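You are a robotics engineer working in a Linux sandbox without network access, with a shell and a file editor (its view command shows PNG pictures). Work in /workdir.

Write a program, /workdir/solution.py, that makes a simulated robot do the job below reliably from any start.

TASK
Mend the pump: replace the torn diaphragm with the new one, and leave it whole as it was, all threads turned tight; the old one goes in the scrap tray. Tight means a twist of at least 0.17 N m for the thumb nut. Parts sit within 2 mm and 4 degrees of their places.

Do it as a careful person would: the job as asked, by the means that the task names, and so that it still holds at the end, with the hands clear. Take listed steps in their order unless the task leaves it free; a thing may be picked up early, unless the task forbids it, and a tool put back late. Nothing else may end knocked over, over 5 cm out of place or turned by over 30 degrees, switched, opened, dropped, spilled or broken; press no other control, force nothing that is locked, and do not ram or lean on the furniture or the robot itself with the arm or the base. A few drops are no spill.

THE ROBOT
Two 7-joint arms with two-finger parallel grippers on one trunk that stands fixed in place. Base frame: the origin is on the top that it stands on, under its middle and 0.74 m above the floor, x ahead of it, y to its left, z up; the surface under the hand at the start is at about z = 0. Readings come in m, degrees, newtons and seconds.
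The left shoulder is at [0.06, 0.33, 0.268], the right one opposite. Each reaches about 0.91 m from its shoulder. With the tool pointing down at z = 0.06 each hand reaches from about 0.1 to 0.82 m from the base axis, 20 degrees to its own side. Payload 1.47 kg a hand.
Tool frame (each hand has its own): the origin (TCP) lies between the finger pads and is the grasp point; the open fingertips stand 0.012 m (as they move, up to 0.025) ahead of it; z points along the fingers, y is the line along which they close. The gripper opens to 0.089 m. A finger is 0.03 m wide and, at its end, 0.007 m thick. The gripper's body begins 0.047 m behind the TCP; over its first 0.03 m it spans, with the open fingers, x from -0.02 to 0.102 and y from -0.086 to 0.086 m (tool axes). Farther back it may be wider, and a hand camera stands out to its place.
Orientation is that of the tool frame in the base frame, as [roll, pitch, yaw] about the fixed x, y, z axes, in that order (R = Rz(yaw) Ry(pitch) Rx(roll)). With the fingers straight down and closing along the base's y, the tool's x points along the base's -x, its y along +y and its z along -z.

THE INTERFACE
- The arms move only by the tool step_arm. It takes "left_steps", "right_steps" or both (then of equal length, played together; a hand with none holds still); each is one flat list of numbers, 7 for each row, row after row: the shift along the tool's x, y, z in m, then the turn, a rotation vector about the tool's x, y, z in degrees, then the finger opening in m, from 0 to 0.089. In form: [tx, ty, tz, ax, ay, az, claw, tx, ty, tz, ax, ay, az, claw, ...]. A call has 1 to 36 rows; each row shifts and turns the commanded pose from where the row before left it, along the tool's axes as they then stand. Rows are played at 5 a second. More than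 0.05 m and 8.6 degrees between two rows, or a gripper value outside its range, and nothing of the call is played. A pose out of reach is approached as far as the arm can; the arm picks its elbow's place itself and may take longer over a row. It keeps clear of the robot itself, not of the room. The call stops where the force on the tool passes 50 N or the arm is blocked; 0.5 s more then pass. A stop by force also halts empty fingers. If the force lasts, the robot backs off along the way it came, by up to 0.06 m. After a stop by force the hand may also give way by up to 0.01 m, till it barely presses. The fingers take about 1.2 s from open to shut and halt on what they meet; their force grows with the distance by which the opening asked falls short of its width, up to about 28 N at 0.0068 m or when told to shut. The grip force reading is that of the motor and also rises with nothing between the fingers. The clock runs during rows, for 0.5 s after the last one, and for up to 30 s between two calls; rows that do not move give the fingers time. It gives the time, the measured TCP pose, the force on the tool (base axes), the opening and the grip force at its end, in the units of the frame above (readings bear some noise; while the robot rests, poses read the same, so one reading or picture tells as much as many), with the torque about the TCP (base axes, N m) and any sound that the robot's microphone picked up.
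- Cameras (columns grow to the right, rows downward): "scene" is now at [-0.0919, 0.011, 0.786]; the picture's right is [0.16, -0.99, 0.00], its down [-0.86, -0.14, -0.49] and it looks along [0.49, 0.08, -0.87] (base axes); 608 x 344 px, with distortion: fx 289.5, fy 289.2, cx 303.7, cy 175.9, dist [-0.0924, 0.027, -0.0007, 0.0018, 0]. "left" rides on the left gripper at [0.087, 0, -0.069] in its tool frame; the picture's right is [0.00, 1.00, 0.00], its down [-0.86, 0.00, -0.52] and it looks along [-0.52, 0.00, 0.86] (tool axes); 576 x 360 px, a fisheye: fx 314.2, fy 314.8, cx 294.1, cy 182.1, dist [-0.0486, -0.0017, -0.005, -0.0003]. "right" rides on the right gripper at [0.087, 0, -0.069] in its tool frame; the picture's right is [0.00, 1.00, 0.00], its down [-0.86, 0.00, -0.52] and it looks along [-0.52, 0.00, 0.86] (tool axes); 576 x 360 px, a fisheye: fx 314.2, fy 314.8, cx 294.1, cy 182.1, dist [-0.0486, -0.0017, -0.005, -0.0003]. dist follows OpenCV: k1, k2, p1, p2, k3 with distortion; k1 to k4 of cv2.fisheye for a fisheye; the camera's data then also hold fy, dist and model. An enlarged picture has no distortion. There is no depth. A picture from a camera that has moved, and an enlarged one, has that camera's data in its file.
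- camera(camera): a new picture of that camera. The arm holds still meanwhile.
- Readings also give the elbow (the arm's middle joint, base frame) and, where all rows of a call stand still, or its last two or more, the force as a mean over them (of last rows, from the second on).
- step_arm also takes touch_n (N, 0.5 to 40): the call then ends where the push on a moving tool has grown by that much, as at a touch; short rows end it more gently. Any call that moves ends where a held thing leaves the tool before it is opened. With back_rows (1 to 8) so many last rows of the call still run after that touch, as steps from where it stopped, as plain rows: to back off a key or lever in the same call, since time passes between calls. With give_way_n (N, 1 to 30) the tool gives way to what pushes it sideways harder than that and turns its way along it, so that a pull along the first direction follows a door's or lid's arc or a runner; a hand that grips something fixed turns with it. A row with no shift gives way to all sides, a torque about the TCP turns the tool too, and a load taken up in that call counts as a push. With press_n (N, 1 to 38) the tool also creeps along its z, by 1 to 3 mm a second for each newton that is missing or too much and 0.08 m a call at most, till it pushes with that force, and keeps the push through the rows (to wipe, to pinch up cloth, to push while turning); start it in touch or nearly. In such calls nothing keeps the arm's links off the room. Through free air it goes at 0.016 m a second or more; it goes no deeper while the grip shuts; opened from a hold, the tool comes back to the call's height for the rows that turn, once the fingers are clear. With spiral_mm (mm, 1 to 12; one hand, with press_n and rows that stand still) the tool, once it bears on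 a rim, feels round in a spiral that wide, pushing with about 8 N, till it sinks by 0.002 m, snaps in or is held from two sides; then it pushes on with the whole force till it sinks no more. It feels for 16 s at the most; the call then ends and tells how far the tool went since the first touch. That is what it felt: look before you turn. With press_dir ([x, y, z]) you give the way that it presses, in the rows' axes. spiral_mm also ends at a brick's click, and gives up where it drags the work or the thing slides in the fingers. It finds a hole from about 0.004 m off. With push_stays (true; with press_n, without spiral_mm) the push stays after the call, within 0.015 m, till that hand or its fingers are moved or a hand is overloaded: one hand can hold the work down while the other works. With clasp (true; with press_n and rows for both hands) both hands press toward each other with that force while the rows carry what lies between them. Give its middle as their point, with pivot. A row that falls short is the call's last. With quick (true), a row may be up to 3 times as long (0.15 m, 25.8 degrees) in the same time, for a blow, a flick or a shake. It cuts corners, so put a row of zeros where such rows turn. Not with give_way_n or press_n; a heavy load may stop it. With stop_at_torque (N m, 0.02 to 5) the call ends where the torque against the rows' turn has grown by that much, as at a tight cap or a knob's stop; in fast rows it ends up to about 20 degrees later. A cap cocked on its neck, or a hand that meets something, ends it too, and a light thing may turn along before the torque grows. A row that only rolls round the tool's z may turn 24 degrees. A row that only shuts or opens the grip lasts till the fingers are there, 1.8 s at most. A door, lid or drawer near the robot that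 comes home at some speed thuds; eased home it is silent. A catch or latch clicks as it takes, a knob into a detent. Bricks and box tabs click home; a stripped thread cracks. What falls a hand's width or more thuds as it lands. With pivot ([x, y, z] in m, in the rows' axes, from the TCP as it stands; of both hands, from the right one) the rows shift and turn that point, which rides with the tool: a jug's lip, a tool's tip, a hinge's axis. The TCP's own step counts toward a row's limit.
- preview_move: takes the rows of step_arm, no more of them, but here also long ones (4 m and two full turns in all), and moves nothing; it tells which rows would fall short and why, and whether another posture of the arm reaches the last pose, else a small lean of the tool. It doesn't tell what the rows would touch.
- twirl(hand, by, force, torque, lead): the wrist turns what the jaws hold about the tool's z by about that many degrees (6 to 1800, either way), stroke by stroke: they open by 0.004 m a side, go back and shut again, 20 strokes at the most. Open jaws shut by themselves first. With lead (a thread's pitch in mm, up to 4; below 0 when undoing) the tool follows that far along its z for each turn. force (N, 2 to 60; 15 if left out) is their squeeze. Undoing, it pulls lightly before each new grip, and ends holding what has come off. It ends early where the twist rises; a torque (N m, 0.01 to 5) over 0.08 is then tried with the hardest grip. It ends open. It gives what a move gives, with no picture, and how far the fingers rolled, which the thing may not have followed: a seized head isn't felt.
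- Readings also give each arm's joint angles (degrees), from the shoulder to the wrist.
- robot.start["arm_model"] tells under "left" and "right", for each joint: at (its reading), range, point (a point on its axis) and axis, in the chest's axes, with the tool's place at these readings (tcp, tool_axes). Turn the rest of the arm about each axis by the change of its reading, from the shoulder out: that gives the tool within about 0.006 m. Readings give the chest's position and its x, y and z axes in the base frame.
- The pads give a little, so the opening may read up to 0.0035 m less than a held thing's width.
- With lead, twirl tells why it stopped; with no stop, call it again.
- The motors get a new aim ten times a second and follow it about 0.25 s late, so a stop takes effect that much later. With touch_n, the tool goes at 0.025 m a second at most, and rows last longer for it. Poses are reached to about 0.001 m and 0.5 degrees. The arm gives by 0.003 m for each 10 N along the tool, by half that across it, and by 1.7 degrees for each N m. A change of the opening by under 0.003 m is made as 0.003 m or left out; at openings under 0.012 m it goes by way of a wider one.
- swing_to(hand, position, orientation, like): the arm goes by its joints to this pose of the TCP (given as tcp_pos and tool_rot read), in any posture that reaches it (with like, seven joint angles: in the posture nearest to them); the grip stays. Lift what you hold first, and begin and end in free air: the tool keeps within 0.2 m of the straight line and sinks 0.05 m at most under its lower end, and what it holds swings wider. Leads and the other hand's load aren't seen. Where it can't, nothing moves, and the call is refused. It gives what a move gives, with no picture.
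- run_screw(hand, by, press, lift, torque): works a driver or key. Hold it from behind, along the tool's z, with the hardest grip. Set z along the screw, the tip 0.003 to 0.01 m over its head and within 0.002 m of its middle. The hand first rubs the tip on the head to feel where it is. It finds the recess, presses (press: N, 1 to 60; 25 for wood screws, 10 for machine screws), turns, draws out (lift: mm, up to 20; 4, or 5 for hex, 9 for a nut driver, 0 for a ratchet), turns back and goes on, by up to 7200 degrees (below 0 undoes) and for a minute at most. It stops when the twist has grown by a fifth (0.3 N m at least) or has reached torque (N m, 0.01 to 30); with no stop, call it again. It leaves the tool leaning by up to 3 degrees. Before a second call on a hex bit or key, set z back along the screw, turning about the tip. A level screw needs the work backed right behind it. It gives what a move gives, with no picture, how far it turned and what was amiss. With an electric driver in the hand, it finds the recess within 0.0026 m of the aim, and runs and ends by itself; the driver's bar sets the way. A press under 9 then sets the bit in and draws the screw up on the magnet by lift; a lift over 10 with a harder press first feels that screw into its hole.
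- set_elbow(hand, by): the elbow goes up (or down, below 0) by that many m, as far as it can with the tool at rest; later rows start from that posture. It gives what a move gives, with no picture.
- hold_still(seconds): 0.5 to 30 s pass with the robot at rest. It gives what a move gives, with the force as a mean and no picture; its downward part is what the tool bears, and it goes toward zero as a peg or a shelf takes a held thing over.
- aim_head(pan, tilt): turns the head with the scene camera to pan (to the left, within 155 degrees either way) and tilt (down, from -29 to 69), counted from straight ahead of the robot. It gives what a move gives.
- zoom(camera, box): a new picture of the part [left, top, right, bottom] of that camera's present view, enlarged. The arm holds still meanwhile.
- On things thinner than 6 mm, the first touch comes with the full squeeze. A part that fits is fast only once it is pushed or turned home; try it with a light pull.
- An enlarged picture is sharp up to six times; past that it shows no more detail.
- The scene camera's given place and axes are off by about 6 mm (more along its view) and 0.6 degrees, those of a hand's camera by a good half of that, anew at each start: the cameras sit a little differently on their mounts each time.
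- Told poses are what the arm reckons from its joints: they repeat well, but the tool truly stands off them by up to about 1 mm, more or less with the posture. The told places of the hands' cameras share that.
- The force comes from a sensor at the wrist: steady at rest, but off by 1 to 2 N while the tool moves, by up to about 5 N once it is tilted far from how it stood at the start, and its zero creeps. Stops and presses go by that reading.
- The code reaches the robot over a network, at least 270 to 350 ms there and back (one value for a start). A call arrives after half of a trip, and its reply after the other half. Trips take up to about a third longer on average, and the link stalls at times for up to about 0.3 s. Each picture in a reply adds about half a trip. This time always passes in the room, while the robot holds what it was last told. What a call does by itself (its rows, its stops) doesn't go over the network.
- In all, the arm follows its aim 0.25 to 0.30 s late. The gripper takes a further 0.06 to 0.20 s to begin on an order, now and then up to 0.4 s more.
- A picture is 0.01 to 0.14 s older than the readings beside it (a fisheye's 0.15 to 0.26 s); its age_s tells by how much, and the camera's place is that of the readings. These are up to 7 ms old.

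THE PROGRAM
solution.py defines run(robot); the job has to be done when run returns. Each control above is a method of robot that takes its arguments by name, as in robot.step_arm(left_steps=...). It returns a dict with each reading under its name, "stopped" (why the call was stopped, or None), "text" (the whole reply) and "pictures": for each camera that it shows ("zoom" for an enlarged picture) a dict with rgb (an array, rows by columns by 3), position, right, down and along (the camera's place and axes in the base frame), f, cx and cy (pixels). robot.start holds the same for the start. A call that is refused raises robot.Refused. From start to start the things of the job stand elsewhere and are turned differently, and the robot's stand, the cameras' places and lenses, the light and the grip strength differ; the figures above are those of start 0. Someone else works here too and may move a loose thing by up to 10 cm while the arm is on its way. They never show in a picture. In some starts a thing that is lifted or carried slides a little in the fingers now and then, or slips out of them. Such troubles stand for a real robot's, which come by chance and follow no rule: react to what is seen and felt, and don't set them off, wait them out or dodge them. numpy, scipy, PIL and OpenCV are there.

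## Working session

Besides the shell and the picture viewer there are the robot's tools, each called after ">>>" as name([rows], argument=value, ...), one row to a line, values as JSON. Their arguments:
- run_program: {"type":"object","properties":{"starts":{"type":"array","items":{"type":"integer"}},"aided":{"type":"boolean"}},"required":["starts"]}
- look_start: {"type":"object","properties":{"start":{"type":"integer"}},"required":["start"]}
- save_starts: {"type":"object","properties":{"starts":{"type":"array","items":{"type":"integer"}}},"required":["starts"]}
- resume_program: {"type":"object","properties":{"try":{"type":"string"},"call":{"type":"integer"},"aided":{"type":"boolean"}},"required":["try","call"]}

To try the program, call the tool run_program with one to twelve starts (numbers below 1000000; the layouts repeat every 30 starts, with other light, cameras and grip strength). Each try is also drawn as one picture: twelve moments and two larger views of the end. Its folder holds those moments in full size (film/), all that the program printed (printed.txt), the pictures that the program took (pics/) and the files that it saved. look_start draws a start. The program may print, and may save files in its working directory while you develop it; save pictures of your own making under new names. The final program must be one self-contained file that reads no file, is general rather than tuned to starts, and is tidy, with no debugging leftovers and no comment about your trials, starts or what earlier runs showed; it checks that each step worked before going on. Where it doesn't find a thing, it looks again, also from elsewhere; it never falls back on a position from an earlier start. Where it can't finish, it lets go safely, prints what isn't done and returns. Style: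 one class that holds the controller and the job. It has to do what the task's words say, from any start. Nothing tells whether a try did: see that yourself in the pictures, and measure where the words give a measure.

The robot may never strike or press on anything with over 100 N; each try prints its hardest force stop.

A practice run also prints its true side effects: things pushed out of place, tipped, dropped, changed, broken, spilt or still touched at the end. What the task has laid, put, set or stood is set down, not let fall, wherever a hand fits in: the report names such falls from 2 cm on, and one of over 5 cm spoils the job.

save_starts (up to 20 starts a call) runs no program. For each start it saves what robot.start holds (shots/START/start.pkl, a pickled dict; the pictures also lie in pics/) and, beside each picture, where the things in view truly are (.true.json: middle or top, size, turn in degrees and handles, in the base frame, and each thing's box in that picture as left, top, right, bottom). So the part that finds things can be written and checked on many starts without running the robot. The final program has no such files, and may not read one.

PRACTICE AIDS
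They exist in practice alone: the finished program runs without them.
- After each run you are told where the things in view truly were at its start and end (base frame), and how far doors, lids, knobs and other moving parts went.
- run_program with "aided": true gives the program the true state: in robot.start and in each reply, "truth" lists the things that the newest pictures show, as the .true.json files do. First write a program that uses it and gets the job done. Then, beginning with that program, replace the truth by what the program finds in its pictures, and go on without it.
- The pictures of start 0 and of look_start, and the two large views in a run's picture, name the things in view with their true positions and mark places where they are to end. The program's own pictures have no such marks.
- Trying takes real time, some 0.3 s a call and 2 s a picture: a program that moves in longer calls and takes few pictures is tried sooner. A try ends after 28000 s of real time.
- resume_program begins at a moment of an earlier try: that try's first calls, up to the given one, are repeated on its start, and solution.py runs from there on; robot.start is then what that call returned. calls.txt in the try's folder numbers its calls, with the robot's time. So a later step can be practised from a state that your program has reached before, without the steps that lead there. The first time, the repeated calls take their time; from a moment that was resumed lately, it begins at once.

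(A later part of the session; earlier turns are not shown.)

View /workdir/pics/a.png

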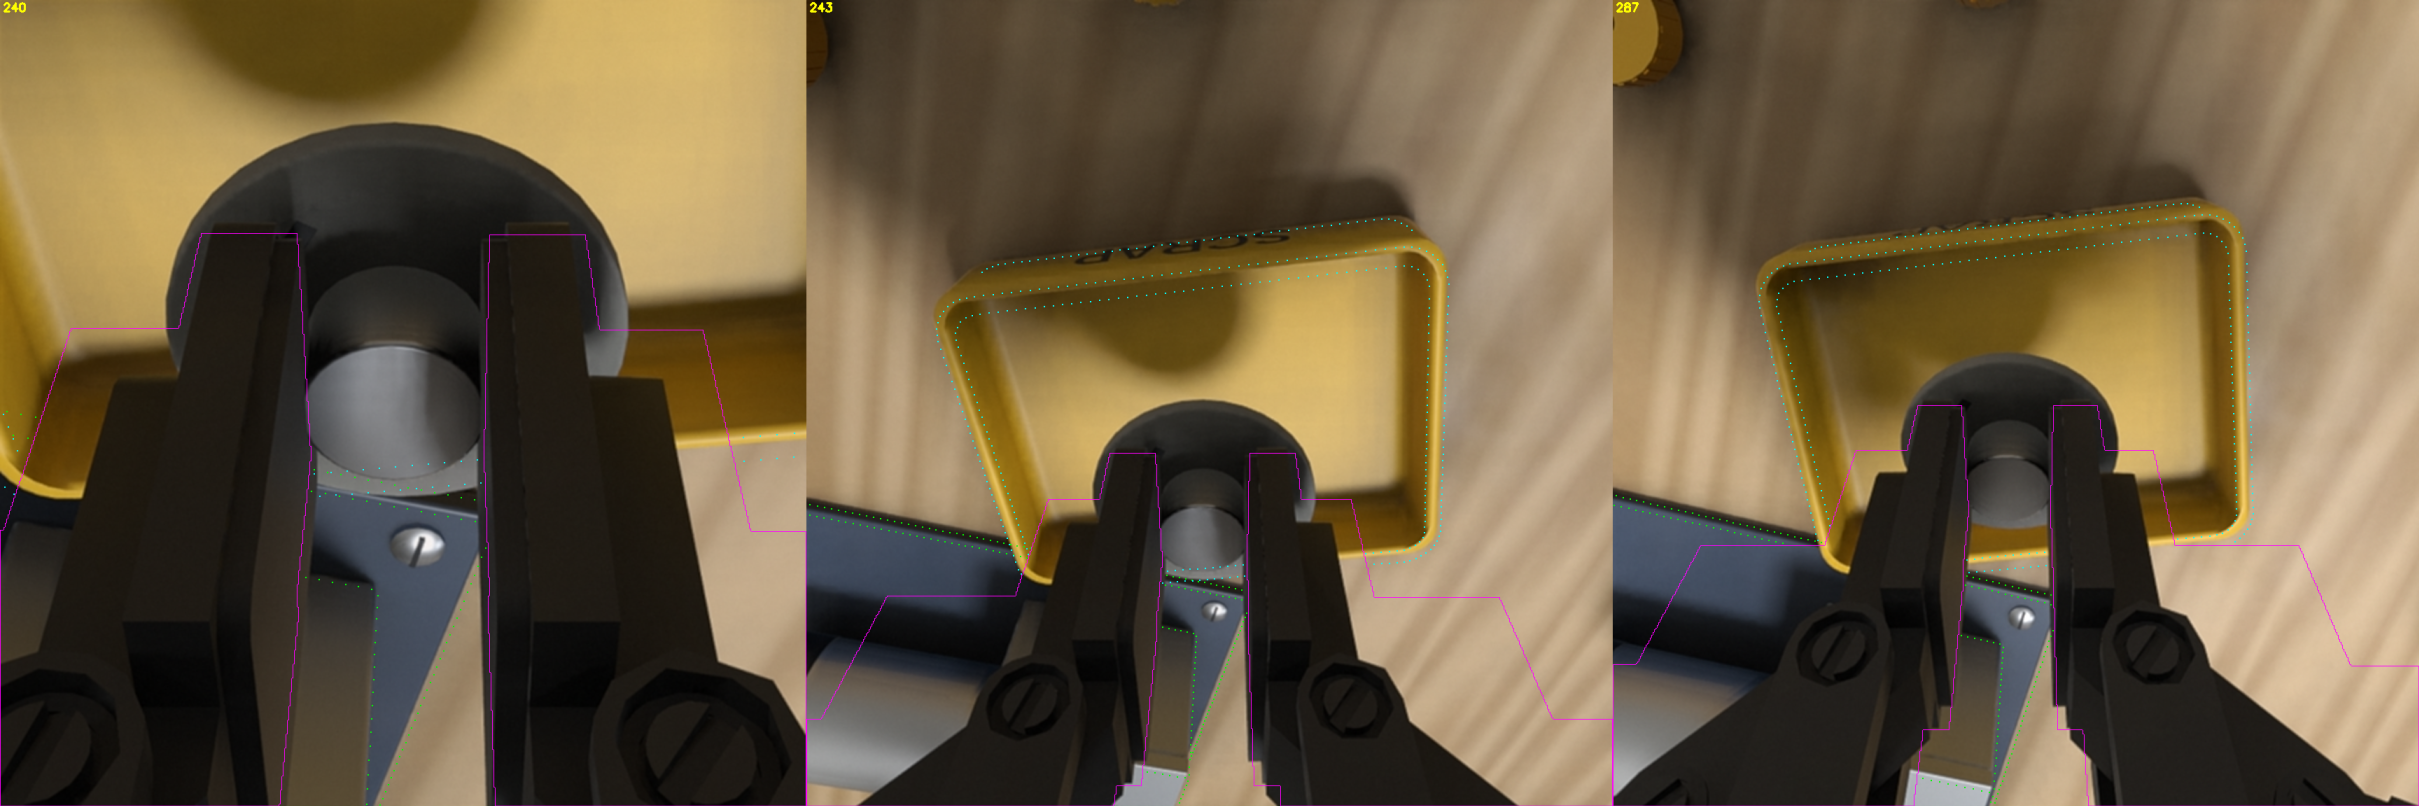

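```bash
cd /workdir && grep -l "torque grew" runs/*/printed.txt; for r in 010_start0 011_start0 012_start0; do echo == $r; tail -45 runs/$r/printed.txt | cut -c1-220; done | head -120
```

```text
runs/010_start0/printed.txt
runs/011_start0/printed.txt
runs/012_start0/printed.txt
== 010_start0
    [('thumb nut', [0.331, 0.16, 0.008], 94.0, 0), ('thumb nut', [0.33, 0.11, 0.008], 149.0, 0)]
move [0.331 0.16  0.16 ] | t 600.9 left [0.3308, 0.161, 0.1591] [179.9, -0.1, -30.0] F [0.5, 0.2, -0.2] T [-0.03, 0.08, -0.01] gap 0.0396 0.1 q7 51.0 
    [('thumb nut', [0.331, 0.16, 0.008], 94.0, 0), ('thumb nut', [0.33, 0.11, 0.008], 149.0, 0)]
move [0.331 0.16  0.1  ] | t 602.7 left [0.3316, 0.1606, 0.0992] [-179.9, 0.0, -30.2] F [0.3, -0.1, -0.2] T [0.01, 0.05, 0.0] gap 0.0396 0.1 q7 52.5 
    [('thumb nut', [0.331, 0.16, 0.008], 94.0, 0), ('thumb nut', [0.33, 0.11, 0.008], 149.0, 0)]
move [0.331 0.16  0.06 ] | t 604.5 left [0.3313, 0.1605, 0.0595] [-179.9, -0.1, -30.2] F [0.4, 0.3, 0.2] T [-0.05, 0.07, 0.0] gap 0.0396 0.0 q7 54.0 
    [('thumb nut', [0.376, 0.24, 0.008], 90.0, 0), ('thumb nut', [0.33, 0.11, 0.008], 149.0, 0)]
move [0.376 0.24  0.06 ] | t 606.6 left [0.3767, 0.2405, 0.0596] [179.9, -0.1, -30.1] F [0.3, 0.2, -0.2] T [-0.03, 0.05, -0.01] gap 0.0396 0.1 q7 38.1 
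move [0.376 0.24  0.029] | t 608.9 left [0.3771, 0.2402, 0.029] [-180.0, -0.1, -30.2] F [0.4, 0.2, -0.1] T [-0.04, 0.07, 0.0] gap 0.0396 0.1 q7 39.4 
jaw 0 | t 610.5 left [0.3769, 0.2401, 0.0291] [-180.0, -0.1, -30.2] F [0.3, 0.1, 0.0] T [-0.02, 0.06, 0.0] gap 0.024 27.3 q7 39.4 
move [0.331 0.16  0.15 ] | t 613.3 left [0.3313, 0.1614, 0.1499] [-180.0, -0.1, -30.1] F [0.4, 0.0, -0.7] T [-0.01, 0.05, 0.0] gap 0.024 27.8 q7 50.4 
move [0.248 0.049 0.15 ] | t 615.6 left [0.2482, 0.05, 0.1497] [179.6, -0.4, 19.9] F [0.4, 0.4, -0.6] T [-0.06, 0.07, 0.0] gap 0.024 28.0 q7 114.5 
move [0.248 0.049 0.133] | t 617.8 left [0.2486, 0.0503, 0.1327] [179.7, 0.1, 74.9] F [0.4, 0.3, -0.5] T [-0.05, 0.07, -0.01] gap 0.024 27.9 q7 162.2 
    [('thumb nut', [0.249, 0.05, 0.111], -166.0, 0), ('thumb nut', [0.33, 0.11, 0.008], 149.0, 0)]
move [0.248 0.049 0.11 ] | t 620.5 left [0.2485, 0.0505, 0.1269] [179.7, 0.2, 74.7] F [0.0, -0.2, 0.0] T [-0.08, 0.04, 0.0] gap 0.024 27.7 q7 161.9 stopped in row 7 (left hand): the force on the tool changed 
    [('thumb nut', [0.249, 0.05, 0.105], -167.0, 1), ('thumb nut', [0.33, 0.11, 0.008], 149.0, 0)]
roll 264 | t 625.0 left [0.2466, 0.0491, 0.1224] [-179.8, 0.0, 170.4] F [-3.1, -2.6, 2.9] T [-0.18, 0.04, 0.01] gap 0.0232 27.9 q7 -84.2 
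[]
    [('thumb nut', [0.248, 0.049, 0.101], -78.0, 0), ('thumb nut', [0.33, 0.11, 0.008], 149.0, 0)]
jaw 0.033 | t 627.3 left [0.2466, 0.0492, 0.1223] [-179.8, 0.0, 170.1] F [0.4, 0.1, 0.0] T [-0.03, 0.06, -0.01] gap 0.0332 0.0 q7 -83.9 
roll -264 | t 631.1 left [0.2485, 0.0494, 0.1219] [179.8, -0.1, 75.0] F [0.6, 0.3, -0.1] T [-0.04, 0.08, 0.0] gap 0.0332 0.0 q7 151.9 
jaw 0 | t 632.5 left [0.2481, 0.0496, 0.1217] [179.8, -0.2, 75.0] F [0.5, 0.3, 0.0] T [-0.02, 0.13, 0.01] gap 0.0232 27.9 q7 151.9 
roll 264 | t 636.5 left [0.2472, 0.0492, 0.121] [-179.7, 0.1, 170.8] F [-1.7, -0.5, 4.8] T [0.01, 0.1, 0.01] gap 0.0232 28.1 q7 -88.4 
[]
    [('thumb nut', [0.248, 0.049, 0.1], 14.0, 0), ('thumb nut', [0.33, 0.11, 0.008], 149.0, 0)]
jaw 0.033 | t 638.8 left [0.2472, 0.0492, 0.121] [-179.7, 0.1, 170.7] F [0.5, 0.1, -0.2] T [-0.03, 0.07, -0.01] gap 0.0332 0.1 q7 -88.2 
roll -264 | t 641.9 left [0.2482, 0.0501, 0.1193] [179.8, -0.2, 75.1] F [0.3, 0.1, -0.1] T [-0.02, 0.04, 0.0] gap 0.0332 0.0 q7 145.3 
jaw 0 | t 643.5 left [0.2482, 0.05, 0.1195] [179.8, -0.2, 74.8] F [0.3, 0.0, 0.3] T [-0.02, 0.06, 0.0] gap 0.024 28.0 q7 145.1 
roll 264 | t 646.6 left [0.2476, 0.0485, 0.1188] [-179.7, 0.0, -118.5] F [0.6, -0.5, 0.4] T [-0.06, 0.1, -0.03] gap 0.0232 28.6 q7 -24.9 stopped in row 10 (left hand): the torque grew by the amount
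['stopped in row 10 (left hand): the torque grew by the amount asked; the commanded pose is now the measured one']
    [('thumb nut', [0.248, 0.049, 0.1], 177.0, 0), ('thumb nut', [0.33, 0.11, 0.008], 149.0, 0)]
still | t 648.4 left [0.2476, 0.0485, 0.1188] [-179.7, 0.0, -118.1] F [0.9, 0.3, 0.1] T [-0.06, 0.07, -0.01] gap 0.0232 28.5 q7 -24.5 
roll 5 | t 649.7 left [0.2476, 0.0485, 0.1188] [-179.7, 0.0, -123.1] F [0.7, 0.1, -0.2] T [-0.02, 0.04, 0.0] gap 0.0232 28.1 q7 -29.1 
still | t 651.1 left [0.2476, 0.0485, 0.1188] [-179.7, 0.0, -123.0] F [0.5, 0.3, -0.1] T [-0.04, 0.07, 0.01] gap 0.0232 28.0 q7 -29.0 
roll 5 | t 652.3 left [0.2475, 0.0486, 0.1188] [-179.8, 0.0, -128.0] F [0.3, 0.5, -0.1] T [-0.05, 0.09, 0.02] gap 0.0232 27.9 q7 -33.6 
still | t 653.7 left [0.2475, 0.0486, 0.1188] [-179.7, -0.1, -128.0] F [0.3, 0.3, -0.2] T [-0.07, 0.08, 0.02] gap 0.0232 27.8 q7 -33.6 
roll 5 | t 655.0 left [0.2475, 0.0486, 0.1188] [-179.7, -0.1, -133.2] F [0.2, 0.1, 0.3] T [-0.06, 0.06, -0.01] gap 0.0232 27.5 q7 -37.8 
still | t 656.3 left [0.2475, 0.0486, 0.1188] [-179.7, -0.1, -133.1] F [0.4, 0.8, 0.3] T [-0.07, 0.07, 0.01] gap 0.0232 27.8 q7 -37.8 
roll 5 | t 657.6 left [0.2475, 0.0486, 0.1187] [-179.7, -0.1, -137.8] F [0.2, 0.5, 0.0] T [-0.05, 0.07, 0.0] gap 0.0232 27.9 q7 -42.1 
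still | t 659.0 left [0.2475, 0.0486, 0.1187] [-179.7, -0.1, -137.8] F [0.3, 0.4, 0.3] T [-0.07, 0.06, 0.01] gap 0.0232 27.7 q7 -42.0 
roll 5 | t 660.2 left [0.2474, 0.0487, 0.1187] [-179.7, 0.0, -143.3] F [0.2, 0.9, 0.0] T [-0.05, 0.05, 0.0] gap 0.0232 27.7 q7 -47.0 
still | t 661.6 left [0.2474, 0.0487, 0.1187] [-179.7, 0.0, -143.2] F [0.3, 0.4, 0.0] T [-0.04, 0.05, 0.02] gap 0.0232 28.0 q7 -46.9 
roll 5 | t 662.9 left [0.2474, 0.0487, 0.1187] [-179.6, 0.0, -148.0] F [0.4, 0.6, -0.1] T [-0.07, 0.03, 0.01] gap 0.0232 27.9 q7 -50.9 
== 011_start0
roll 288 | t 723.9 left [0.2475, 0.0492, 0.1152] [-180.0, 0.0, 146.7] F [-2.7, -1.0, 0.0] T [0.0, 0.03, -0.02] gap 0.0248 28.0 q7 -110.4 
    ('thumb nut', [0.248, 0.049, 0.096], 150.0, 0)
jaw 0.033 | t 725.8 left [0.2482, 0.0487, 0.1163] [-180.0, 0.0, 146.8] F [0.3, 0.3, -0.1] T [-0.05, 0.04, 0.0] gap 0.0328 0.0 q7 -110.4 
roll -288 | t 729.0 left [0.2483, 0.0488, 0.1166] [-179.9, -0.2, 74.9] F [0.6, -0.2, 0.0] T [0.02, 0.09, -0.01] gap 0.0328 0.0 q7 144.8 
move [0.248 0.049 0.117] | t 730.0 left [0.2483, 0.0488, 0.1166] [-179.9, -0.2, 74.9] F [0.6, 0.0, -0.1] T [-0.01, 0.08, -0.01] gap 0.0328 0.0 q7 144.8 
jaw 0 | t 731.6 left [0.2481, 0.0489, 0.1166] [-179.9, -0.2, 74.9] F [-0.8, 0.3, 0.1] T [-0.02, 0.09, 0.02] gap 0.024 28.1 q7 144.8 
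roll 288 | t 733.2 left [0.2481, 0.0488, 0.1166] [-179.9, -0.2, 57.9] F [-0.1, 0.6, 0.1] T [-0.12, 0.08, -0.01] gap 0.0232 27.4 q7 129.1 stopped in row 4 (left hand): the torque grew by the amount 
    ('thumb nut', [0.248, 0.049, 0.095], 127.0, 0)
still | t 735.0 left [0.2481, 0.0488, 0.1166] [-179.9, -0.2, 58.0] F [0.5, -0.8, -0.2] T [-0.09, 0.05, 0.03] gap 0.0232 27.7 q7 129.2 
roll 4 | t 736.1 left [0.2481, 0.0488, 0.1166] [-179.9, -0.2, 54.1] F [0.5, -0.6, 0.4] T [0.19, 0.14, 0.23] gap 0.0232 27.9 q7 125.5 
[]
still | t 737.5 left [0.2481, 0.0488, 0.1166] [-179.9, -0.2, 54.0] F [0.5, -0.2, 0.0] T [-0.08, 0.0, -0.04] gap 0.0232 27.8 q7 125.4 
roll 4 | t 738.6 left [0.2481, 0.0488, 0.1166] [-179.9, -0.2, 50.3] F [0.7, -0.4, 0.1] T [0.08, 0.0, 0.15] gap 0.0232 27.9 q7 121.9 
[]
still | t 740.0 left [0.2481, 0.0487, 0.1166] [-179.9, -0.2, 50.1] F [-0.7, 2.1, 2.8] T [-0.03, 0.19, 0.19] gap 0.0232 28.2 q7 121.7 
roll 4 | t 741.0 left [0.2481, 0.0487, 0.1166] [-179.9, -0.2, 46.5] F [1.2, -1.9, 0.0] T [0.0, -0.06, 0.22] gap 0.0232 27.9 q7 118.3 
[]
still | t 742.5 left [0.2481, 0.0487, 0.1166] [-179.9, -0.2, 46.2] F [-1.1, 2.5, 3.5] T [-0.07, 0.16, 0.18] gap 0.0232 28.0 q7 118.0 
roll 4 | t 743.5 left [0.2481, 0.0487, 0.1166] [-179.9, -0.2, 42.7] F [-0.5, 1.8, 1.7] T [-0.12, 0.13, 0.36] gap 0.0232 27.6 q7 114.7 
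[]
still | t 744.9 left [0.2481, 0.0487, 0.1166] [-179.9, -0.2, 42.4] F [-1.1, 2.4, 3.0] T [-0.15, 0.15, 0.18] gap 0.0232 28.4 q7 114.4 
roll 4 | t 745.9 left [0.2482, 0.0487, 0.1166] [-179.9, -0.2, 39.0] F [0.7, -1.2, -0.1] T [0.08, 0.07, 0.38] gap 0.0232 27.6 q7 111.3 
[]
still | t 747.3 left [0.2482, 0.0487, 0.1166] [-179.9, -0.2, 38.4] F [1.4, -1.2, -0.2] T [0.19, 0.1, 0.18] gap 0.0232 27.5 q7 110.7 
roll 4 | t 748.4 left [0.2482, 0.0487, 0.1166] [-179.9, -0.2, 35.0] F [-0.3, 1.3, 0.7] T [-0.19, 0.06, 0.47] gap 0.0236 27.4 q7 107.5 
[]
still | t 749.9 left [0.2482, 0.0487, 0.1166] [-179.9, -0.2, 34.5] F [1.2, -1.3, -0.2] T [0.21, 0.06, 0.16] gap 0.0236 28.1 q7 107.1 
roll 4 | t 750.9 left [0.2484, 0.0488, 0.1165] [-179.9, -0.2, 30.6] F [0.6, 0.3, 0.1] T [0.02, 0.09, 0.38] gap 0.024 28.0 q7 103.4 
[]
still | t 752.3 left [0.2484, 0.0488, 0.1165] [-179.9, -0.2, 30.3] F [0.7, 1.0, 0.8] T [-0.18, 0.06, 0.17] gap 0.024 28.1 q7 103.1 
roll 4 | t 753.4 left [0.2484, 0.0488, 0.1165] [-179.9, -0.2, 26.7] F [0.5, 0.4, 0.0] T [-0.11, 0.06, 0.33] gap 0.0244 27.5 q7 99.7 
[]
still | t 754.8 left [0.2484, 0.0488, 0.1165] [-179.9, -0.2, 26.4] F [-0.4, 1.7, 1.9] T [-0.15, 0.14, 0.19] gap 0.0244 27.5 q7 99.4 
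roll 4 | t 755.9 left [0.2486, 0.0488, 0.1164] [-179.9, -0.2, 22.7] F [1.2, -0.6, 0.1] T [0.02, 0.09, 0.31] gap 0.0248 27.7 q7 95.9 
[]
still | t 757.4 left [0.2485, 0.0488, 0.1164] [-179.9, -0.2, 22.4] F [1.3, -0.9, 0.0] T [0.15, 0.07, 0.13] gap 0.0248 27.5 q7 95.7 
roll 4 | t 758.4 left [0.2487, 0.0488, 0.1164] [-179.9, -0.3, 18.6] F [0.6, 0.0, 0.1] T [-0.01, 0.07, 0.29] gap 0.0248 27.5 q7 93.0 
[]
still | t 759.8 left [0.2487, 0.0488, 0.1164] [-179.9, -0.3, 18.3] F [0.1, 1.6, 2.3] T [-0.03, 0.13, 0.2] gap 0.0248 28.2 q7 92.8 
roll 4 | t 760.8 left [0.2482, 0.0486, 0.1164] [-179.9, 0.1, 14.4] F [0.2, -0.1, 0.1] T [0.0, 0.03, 0.22] gap 0.0248 27.6 q7 88.7 
[]
still | t 762.3 left [0.2482, 0.0486, 0.1164] [-179.9, 0.2, 14.2] F [-1.6, 1.2, 1.6] T [-0.03, 0.13, 0.16] gap 0.0248 27.8 q7 88.4 
roll 4 | t 763.3 left [0.2484, 0.0486, 0.1163] [-179.9, 0.2, 10.6] F [0.4, -0.2, -0.1] T [0.01, 0.02, 0.17] gap 0.0248 28.0 q7 85.1 
[]
    ('thumb nut', [0.248, 0.049, 0.095], 103.0, 0)
== 012_start0
      nut 127.0
roll 40 | t 735.3 left [0.2482, 0.0489, 0.1167] [-179.9, -0.2, 56.8] F [0.8, 0.5, 0.2] T [-0.07, 0.09, -0.17] gap 0.0232 27.6 q7 127.9 stopped in row 3 (left hand): the torque grew by the amount 
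  still | t 736.6 left [0.2482, 0.0489, 0.1167] [-179.9, -0.2, 57.0] F [0.6, -0.1, -0.2] T [-0.12, 0.04, -0.15] gap 0.0232 28.5 q7 128.1 
      nut 126.0
jaw 0.033 | t 738.5 left [0.2482, 0.0489, 0.1166] [-179.9, -0.2, 57.1] F [0.6, 0.2, -0.2] T [-0.03, 0.09, 0.0] gap 0.0332 0.0 q7 128.2 
jaw 0 | t 740.1 left [0.2482, 0.0489, 0.1166] [-179.9, -0.2, 57.1] F [0.5, 0.5, 0.7] T [0.02, 0.12, 0.15] gap 0.0232 27.8 q7 128.2 
roll 40 | t 742.6 left [0.2482, 0.0489, 0.1166] [-179.9, -0.1, 50.0] F [0.4, 0.7, 0.8] T [0.02, 0.05, -0.07] gap 0.0232 27.5 q7 121.4 stopped in row 5 (left hand): the torque grew by the amount 
  still | t 743.9 left [0.2482, 0.0489, 0.1166] [-179.9, -0.1, 50.1] F [0.5, 0.6, 0.6] T [-0.08, 0.05, -0.05] gap 0.0232 27.8 q7 121.5 
      nut 119.0
jaw 0.033 | t 745.8 left [0.2482, 0.0488, 0.1166] [-179.9, -0.1, 50.2] F [0.6, 0.1, -0.2] T [-0.02, 0.08, 0.0] gap 0.0332 0.0 q7 121.5 
jaw 0 | t 747.2 left [0.2482, 0.0489, 0.1166] [-179.9, -0.1, 50.2] F [1.0, -0.9, 0.0] T [0.09, 0.0, -0.02] gap 0.0232 28.0 q7 121.5 
roll 40 | t 748.4 left [0.2482, 0.0488, 0.1166] [-179.9, -0.1, 48.7] F [0.8, 0.5, 0.4] T [-0.09, 0.08, -0.23] gap 0.0232 27.8 q7 120.1 stopped in row 3 (left hand): the torque grew by the amount 
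  still | t 749.8 left [0.2482, 0.0488, 0.1166] [-179.9, 0.0, 49.1] F [0.4, 0.3, 0.2] T [-0.18, 0.15, -0.1] gap 0.0232 27.3 q7 120.3 
      nut 117.0
jaw 0.033 | t 751.6 left [0.2482, 0.0488, 0.1165] [-179.9, 0.0, 49.2] F [0.6, 0.0, 0.0] T [0.0, 0.09, 0.0] gap 0.0332 0.1 q7 120.4 
jaw 0 | t 753.1 left [0.2482, 0.0488, 0.1165] [180.0, 0.0, 49.2] F [0.9, -0.4, -0.1] T [0.08, 0.04, -0.07] gap 0.0232 27.9 q7 120.4 
roll -4 | t 754.1 left [0.2482, 0.0488, 0.1165] [-180.0, 0.0, 52.9] F [1.2, -0.3, 0.0] T [0.05, -0.03, -0.15] gap 0.0232 28.0 q7 123.7 
      nut 121.0
roll -4 | t 755.6 left [0.2482, 0.0488, 0.1165] [-179.9, 0.0, 57.0] F [0.6, -0.2, 0.0] T [-0.07, 0.05, -0.18] gap 0.0232 28.1 q7 127.3 
      nut 125.0
roll -4 | t 757.1 left [0.2482, 0.0488, 0.1165] [-179.9, 0.0, 61.1] F [0.0, 0.3, 0.5] T [-0.14, 0.01, -0.14] gap 0.0232 27.6 q7 131.0 
      nut 129.0
roll -4 | t 758.6 left [0.2481, 0.0488, 0.1166] [-179.9, 0.0, 65.2] F [0.2, -0.3, 0.1] T [-0.01, 0.04, -0.11] gap 0.0232 28.5 q7 134.6 
      nut 133.0
roll -4 | t 760.2 left [0.2481, 0.0489, 0.1166] [-180.0, 0.0, 69.4] F [0.6, 1.2, 1.2] T [-0.1, 0.16, 0.03] gap 0.0232 27.6 q7 138.4 
      nut 137.0
roll -4 | t 761.7 left [0.2481, 0.0489, 0.1166] [-180.0, 0.1, 73.4] F [0.3, 1.1, 1.1] T [-0.15, 0.12, -0.06] gap 0.0232 27.6 q7 142.0 
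      nut 141.0
roll -4 | t 763.2 left [0.2481, 0.0489, 0.1166] [180.0, 0.1, 77.2] F [1.0, -0.2, -0.1] T [0.07, 0.03, 0.0] gap 0.0232 27.7 q7 146.2 
```

```bash
cd /workdir && grep -n -i "twirl" runs/0*/printed.txt | cut -c1-500 | head -20; grep -n -i -A3 "twirl" runs/012_start0/printed.txt | cut -c1-420 | head -40; head -30 runs/012_start0/printed.txt | cut -c1-200
```

```text
runs/004_start0/printed.txt:60:twirl | t 100.0 left [0.2477, 0.0489, 0.1157] [179.9, 0.5, -0.7] F [0.2, 0.0, -0.3] T [0.0, 0.02, 0.01] gap 0.0376 0.0 q [37.8, -15.6, 18.7, 152.6, 8.0, 42.7, 49.3] None
runs/004_start0/printed.txt:63:twirl | t 137.9 left [0.2483, 0.049, 0.1159] [179.8, 0.7, -0.4] F [0.3, 0.2, -0.2] T [-0.03, 0.04, -0.01] gap 0.0376 0.1 q [28.5, -16.7, 28.1, 152.4, 12.4, 43.3, 45.9] None
runs/004_start0/printed.txt:66:twirl | t 175.8 left [0.2488, 0.0491, 0.1163] [179.4, 1.2, -0.5] F [0.6, 0.1, -0.3] T [-0.01, 0.1, 0.0] gap 0.0376 0.1 q [27.6, -16.8, 28.5, 152.3, 13.4, 43.5, 44.7] None
runs/004_start0/printed.txt:69:twirl | t 213.6 left [0.2488, 0.049, 0.1172] [179.4, 0.9, -0.4] F [0.5, 0.0, -0.4] T [0.0, 0.07, 0.0] gap 0.0376 0.1 q [19.8, -18.5, 36.6, 152.2, 17.3, 44.2, 42.0] None
runs/005_start0/printed.txt:1:twirl | t 251.5 left [0.249, 0.0493, 0.1181] [179.3, 1.1, -0.4] F [0.2, 0.1, -0.3] T [-0.01, 0.03, 0.0] gap 0.0376 0.1 q [20.2, -18.4, 36.0, 152.1, 17.4, 44.4, 41.7] None
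runs/005_start0/printed.txt:4:twirl | t 289.7 left [0.2488, 0.0493, 0.1184] [179.3, 1.2, 0.1] F [0.1, 0.1, -0.2] T [-0.01, 0.02, 0.0] gap 0.0376 0.1 q [19.6, -18.7, 36.6, 152.0, 17.8, 44.6, 42.0] None
runs/005_start0/printed.txt:7:twirl | t 299.2 left [0.2486, 0.0495, 0.1236] [-178.7, -0.5, 140.3] F [0.1, 0.3, -0.9] T [-0.05, 0.02, -0.02] gap 0.0248 27.9 q [-4.1, -30.3, 59.7, 150.2, 35.3, 52.2, 168.5] it has come off its thread and is still held
runs/012_start0/printed.txt:32:twirl | t 778.4 left [0.2482, 0.0489, 0.1163] [180.0, 0.1, 39.3] F [0.4, 0.4, 0.0] T [-0.08, 0.05, 0.0] gap 0.0352 0.0 q7 109.6 the twist at the wrist rose to the torque asked for
32:twirl | t 778.4 left [0.2482, 0.0489, 0.1163] [180.0, 0.1, 39.3] F [0.4, 0.4, 0.0] T [-0.08, 0.05, 0.0] gap 0.0352 0.0 q7 109.6 the twist at the wrist rose to the torque asked for
33-['fingers rolled: 26.0', 'strokes: 2', 'stopped: the twist at the wrist rose to the torque asked for']
34-      nut 106.0
35-jaw 0 | t 780.3 left [0.2482, 0.0488, 0.1163] [180.0, 0.1, 39.3] F [0.4, 0.6, 0.3] T [-0.15, 0.2, -0.07] gap 0.0232 27.7 q7 109.6 
      nut 127.0
roll 40 | t 735.3 left [0.2482, 0.0489, 0.1167] [-179.9, -0.2, 56.8] F [0.8, 0.5, 0.2] T [-0.07, 0.09, -0.17] gap 0.0232 27.6 q7 127.9 stopped in row 3 (left hand): the torque grew by the amount 
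  still | t 736.6 left [0.2482, 0.0489, 0.1167] [-179.9, -0.2, 57.0] F [0.6, -0.1, -0.2] T [-0.12, 0.04, -0.15] gap 0.0232 28.5 q7 128.1 
      nut 126.0
jaw 0.033 | t 738.5 left [0.2482, 0.0489, 0.1166] [-179.9, -0.2, 57.1] F [0.6, 0.2, -0.2] T [-0.03, 0.09, 0.0] gap 0.0332 0.0 q7 128.2 
jaw 0 | t 740.1 left [0.2482, 0.0489, 0.1166] [-179.9, -0.2, 57.1] F [0.5, 0.5, 0.7] T [0.02, 0.12, 0.15] gap 0.0232 27.8 q7 128.2 
roll 40 | t 742.6 left [0.2482, 0.0489, 0.1166] [-179.9, -0.1, 50.0] F [0.4, 0.7, 0.8] T [0.02, 0.05, -0.07] gap 0.0232 27.5 q7 121.4 stopped in row 5 (left hand): the torque grew by the amount 
  still | t 743.9 left [0.2482, 0.0489, 0.1166] [-179.9, -0.1, 50.1] F [0.5, 0.6, 0.6] T [-0.08, 0.05, -0.05] gap 0.0232 27.8 q7 121.5 
      nut 119.0
jaw 0.033 | t 745.8 left [0.2482, 0.0488, 0.1166] [-179.9, -0.1, 50.2] F [0.6, 0.1, -0.2] T [-0.02, 0.08, 0.0] gap 0.0332 0.0 q7 121.5 
jaw 0 | t 747.2 left [0.2482, 0.0489, 0.1166] [-179.9, -0.1, 50.2] F [1.0, -0.9, 0.0] T [0.09, 0.0, -0.02] gap 0.0232 28.0 q7 121.5 
roll 40 | t 748.4 left [0.2482, 0.0488, 0.1166] [-179.9, -0.1, 48.7] F [0.8, 0.5, 0.4] T [-0.09, 0.08, -0.23] gap 0.0232 27.8 q7 120.1 stopped in row 3 (left hand): the torque grew by the amount 
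  still | t 749.8 left [0.2482, 0.0488, 0.1166] [-179.9, 0.0, 49.1] F [0.4, 0.3, 0.2] T [-0.18, 0.15, -0.1] gap 0.0232 27.3 q7 120.3 
      nut 117.0
jaw 0.033 | t 751.6 left [0.2482, 0.0488, 0.1165] [-179.9, 0.0, 49.2] F [0.6, 0.0, 0.0] T [0.0, 0.09, 0.0] gap 0.0332 0.1 q7 120.4 
jaw 0 | t 753.1 left [0.2482, 0.0488, 0.1165] [180.0, 0.0, 49.2] F [0.9, -0.4, -0.1] T [0.08, 0.04, -0.07] gap 0.0232 27.9 q7 120.4 
roll -4 | t 754.1 left [0.2482, 0.0488, 0.1165] [-180.0, 0.0, 52.9] F [1.2, -0.3, 0.0] T [0.05, -0.03, -0.15] gap 0.0232 28.0 q7 123.7 
      nut 121.0
roll -4 | t 755.6 left [0.2482, 0.0488, 0.1165] [-179.9, 0.0, 57.0] F [0.6, -0.2, 0.0] T [-0.07, 0.05, -0.18] gap 0.0232 28.1 q7 127.3 
      nut 125.0
roll -4 | t 757.1 left [0.2482, 0.0488, 0.1165] [-179.9, 0.0, 61.1] F [0.0, 0.3, 0.5] T [-0.14, 0.01, -0.14] gap 0.0232 27.6 q7 131.0 
      nut 129.0
roll -4 | t 758.6 left [0.2481, 0.0488, 0.1166] [-179.9, 0.0, 65.2] F [0.2, -0.3, 0.1] T [-0.01, 0.04, -0.11] gap 0.0232 28.5 q7 134.6 
      nut 133.0
roll -4 | t 760.2 left [0.2481, 0.0489, 0.1166] [-180.0, 0.0, 69.4] F [0.6, 1.2, 1.2] T [-0.1, 0.16, 0.03] gap 0.0232 27.6 q7 138.4 
      nut 137.0
roll -4 | t 761.7 left [0.2481, 0.0489, 0.1166] [-180.0, 0.1, 73.4] F [0.3, 1.1, 1.1] T [-0.15, 0.12, -0.06] gap 0.0232 27.6 q7 142.0 
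      nut 141.0
roll -4 | t 763.2 left [0.2481, 0.0489, 0.1166] [180.0, 0.1, 77.2] F [1.0, -0.2, -0.1] T [0.07, 0.03, 0.0] gap 0.0232 27.7 q7 146.2 
      nut 145.0
```

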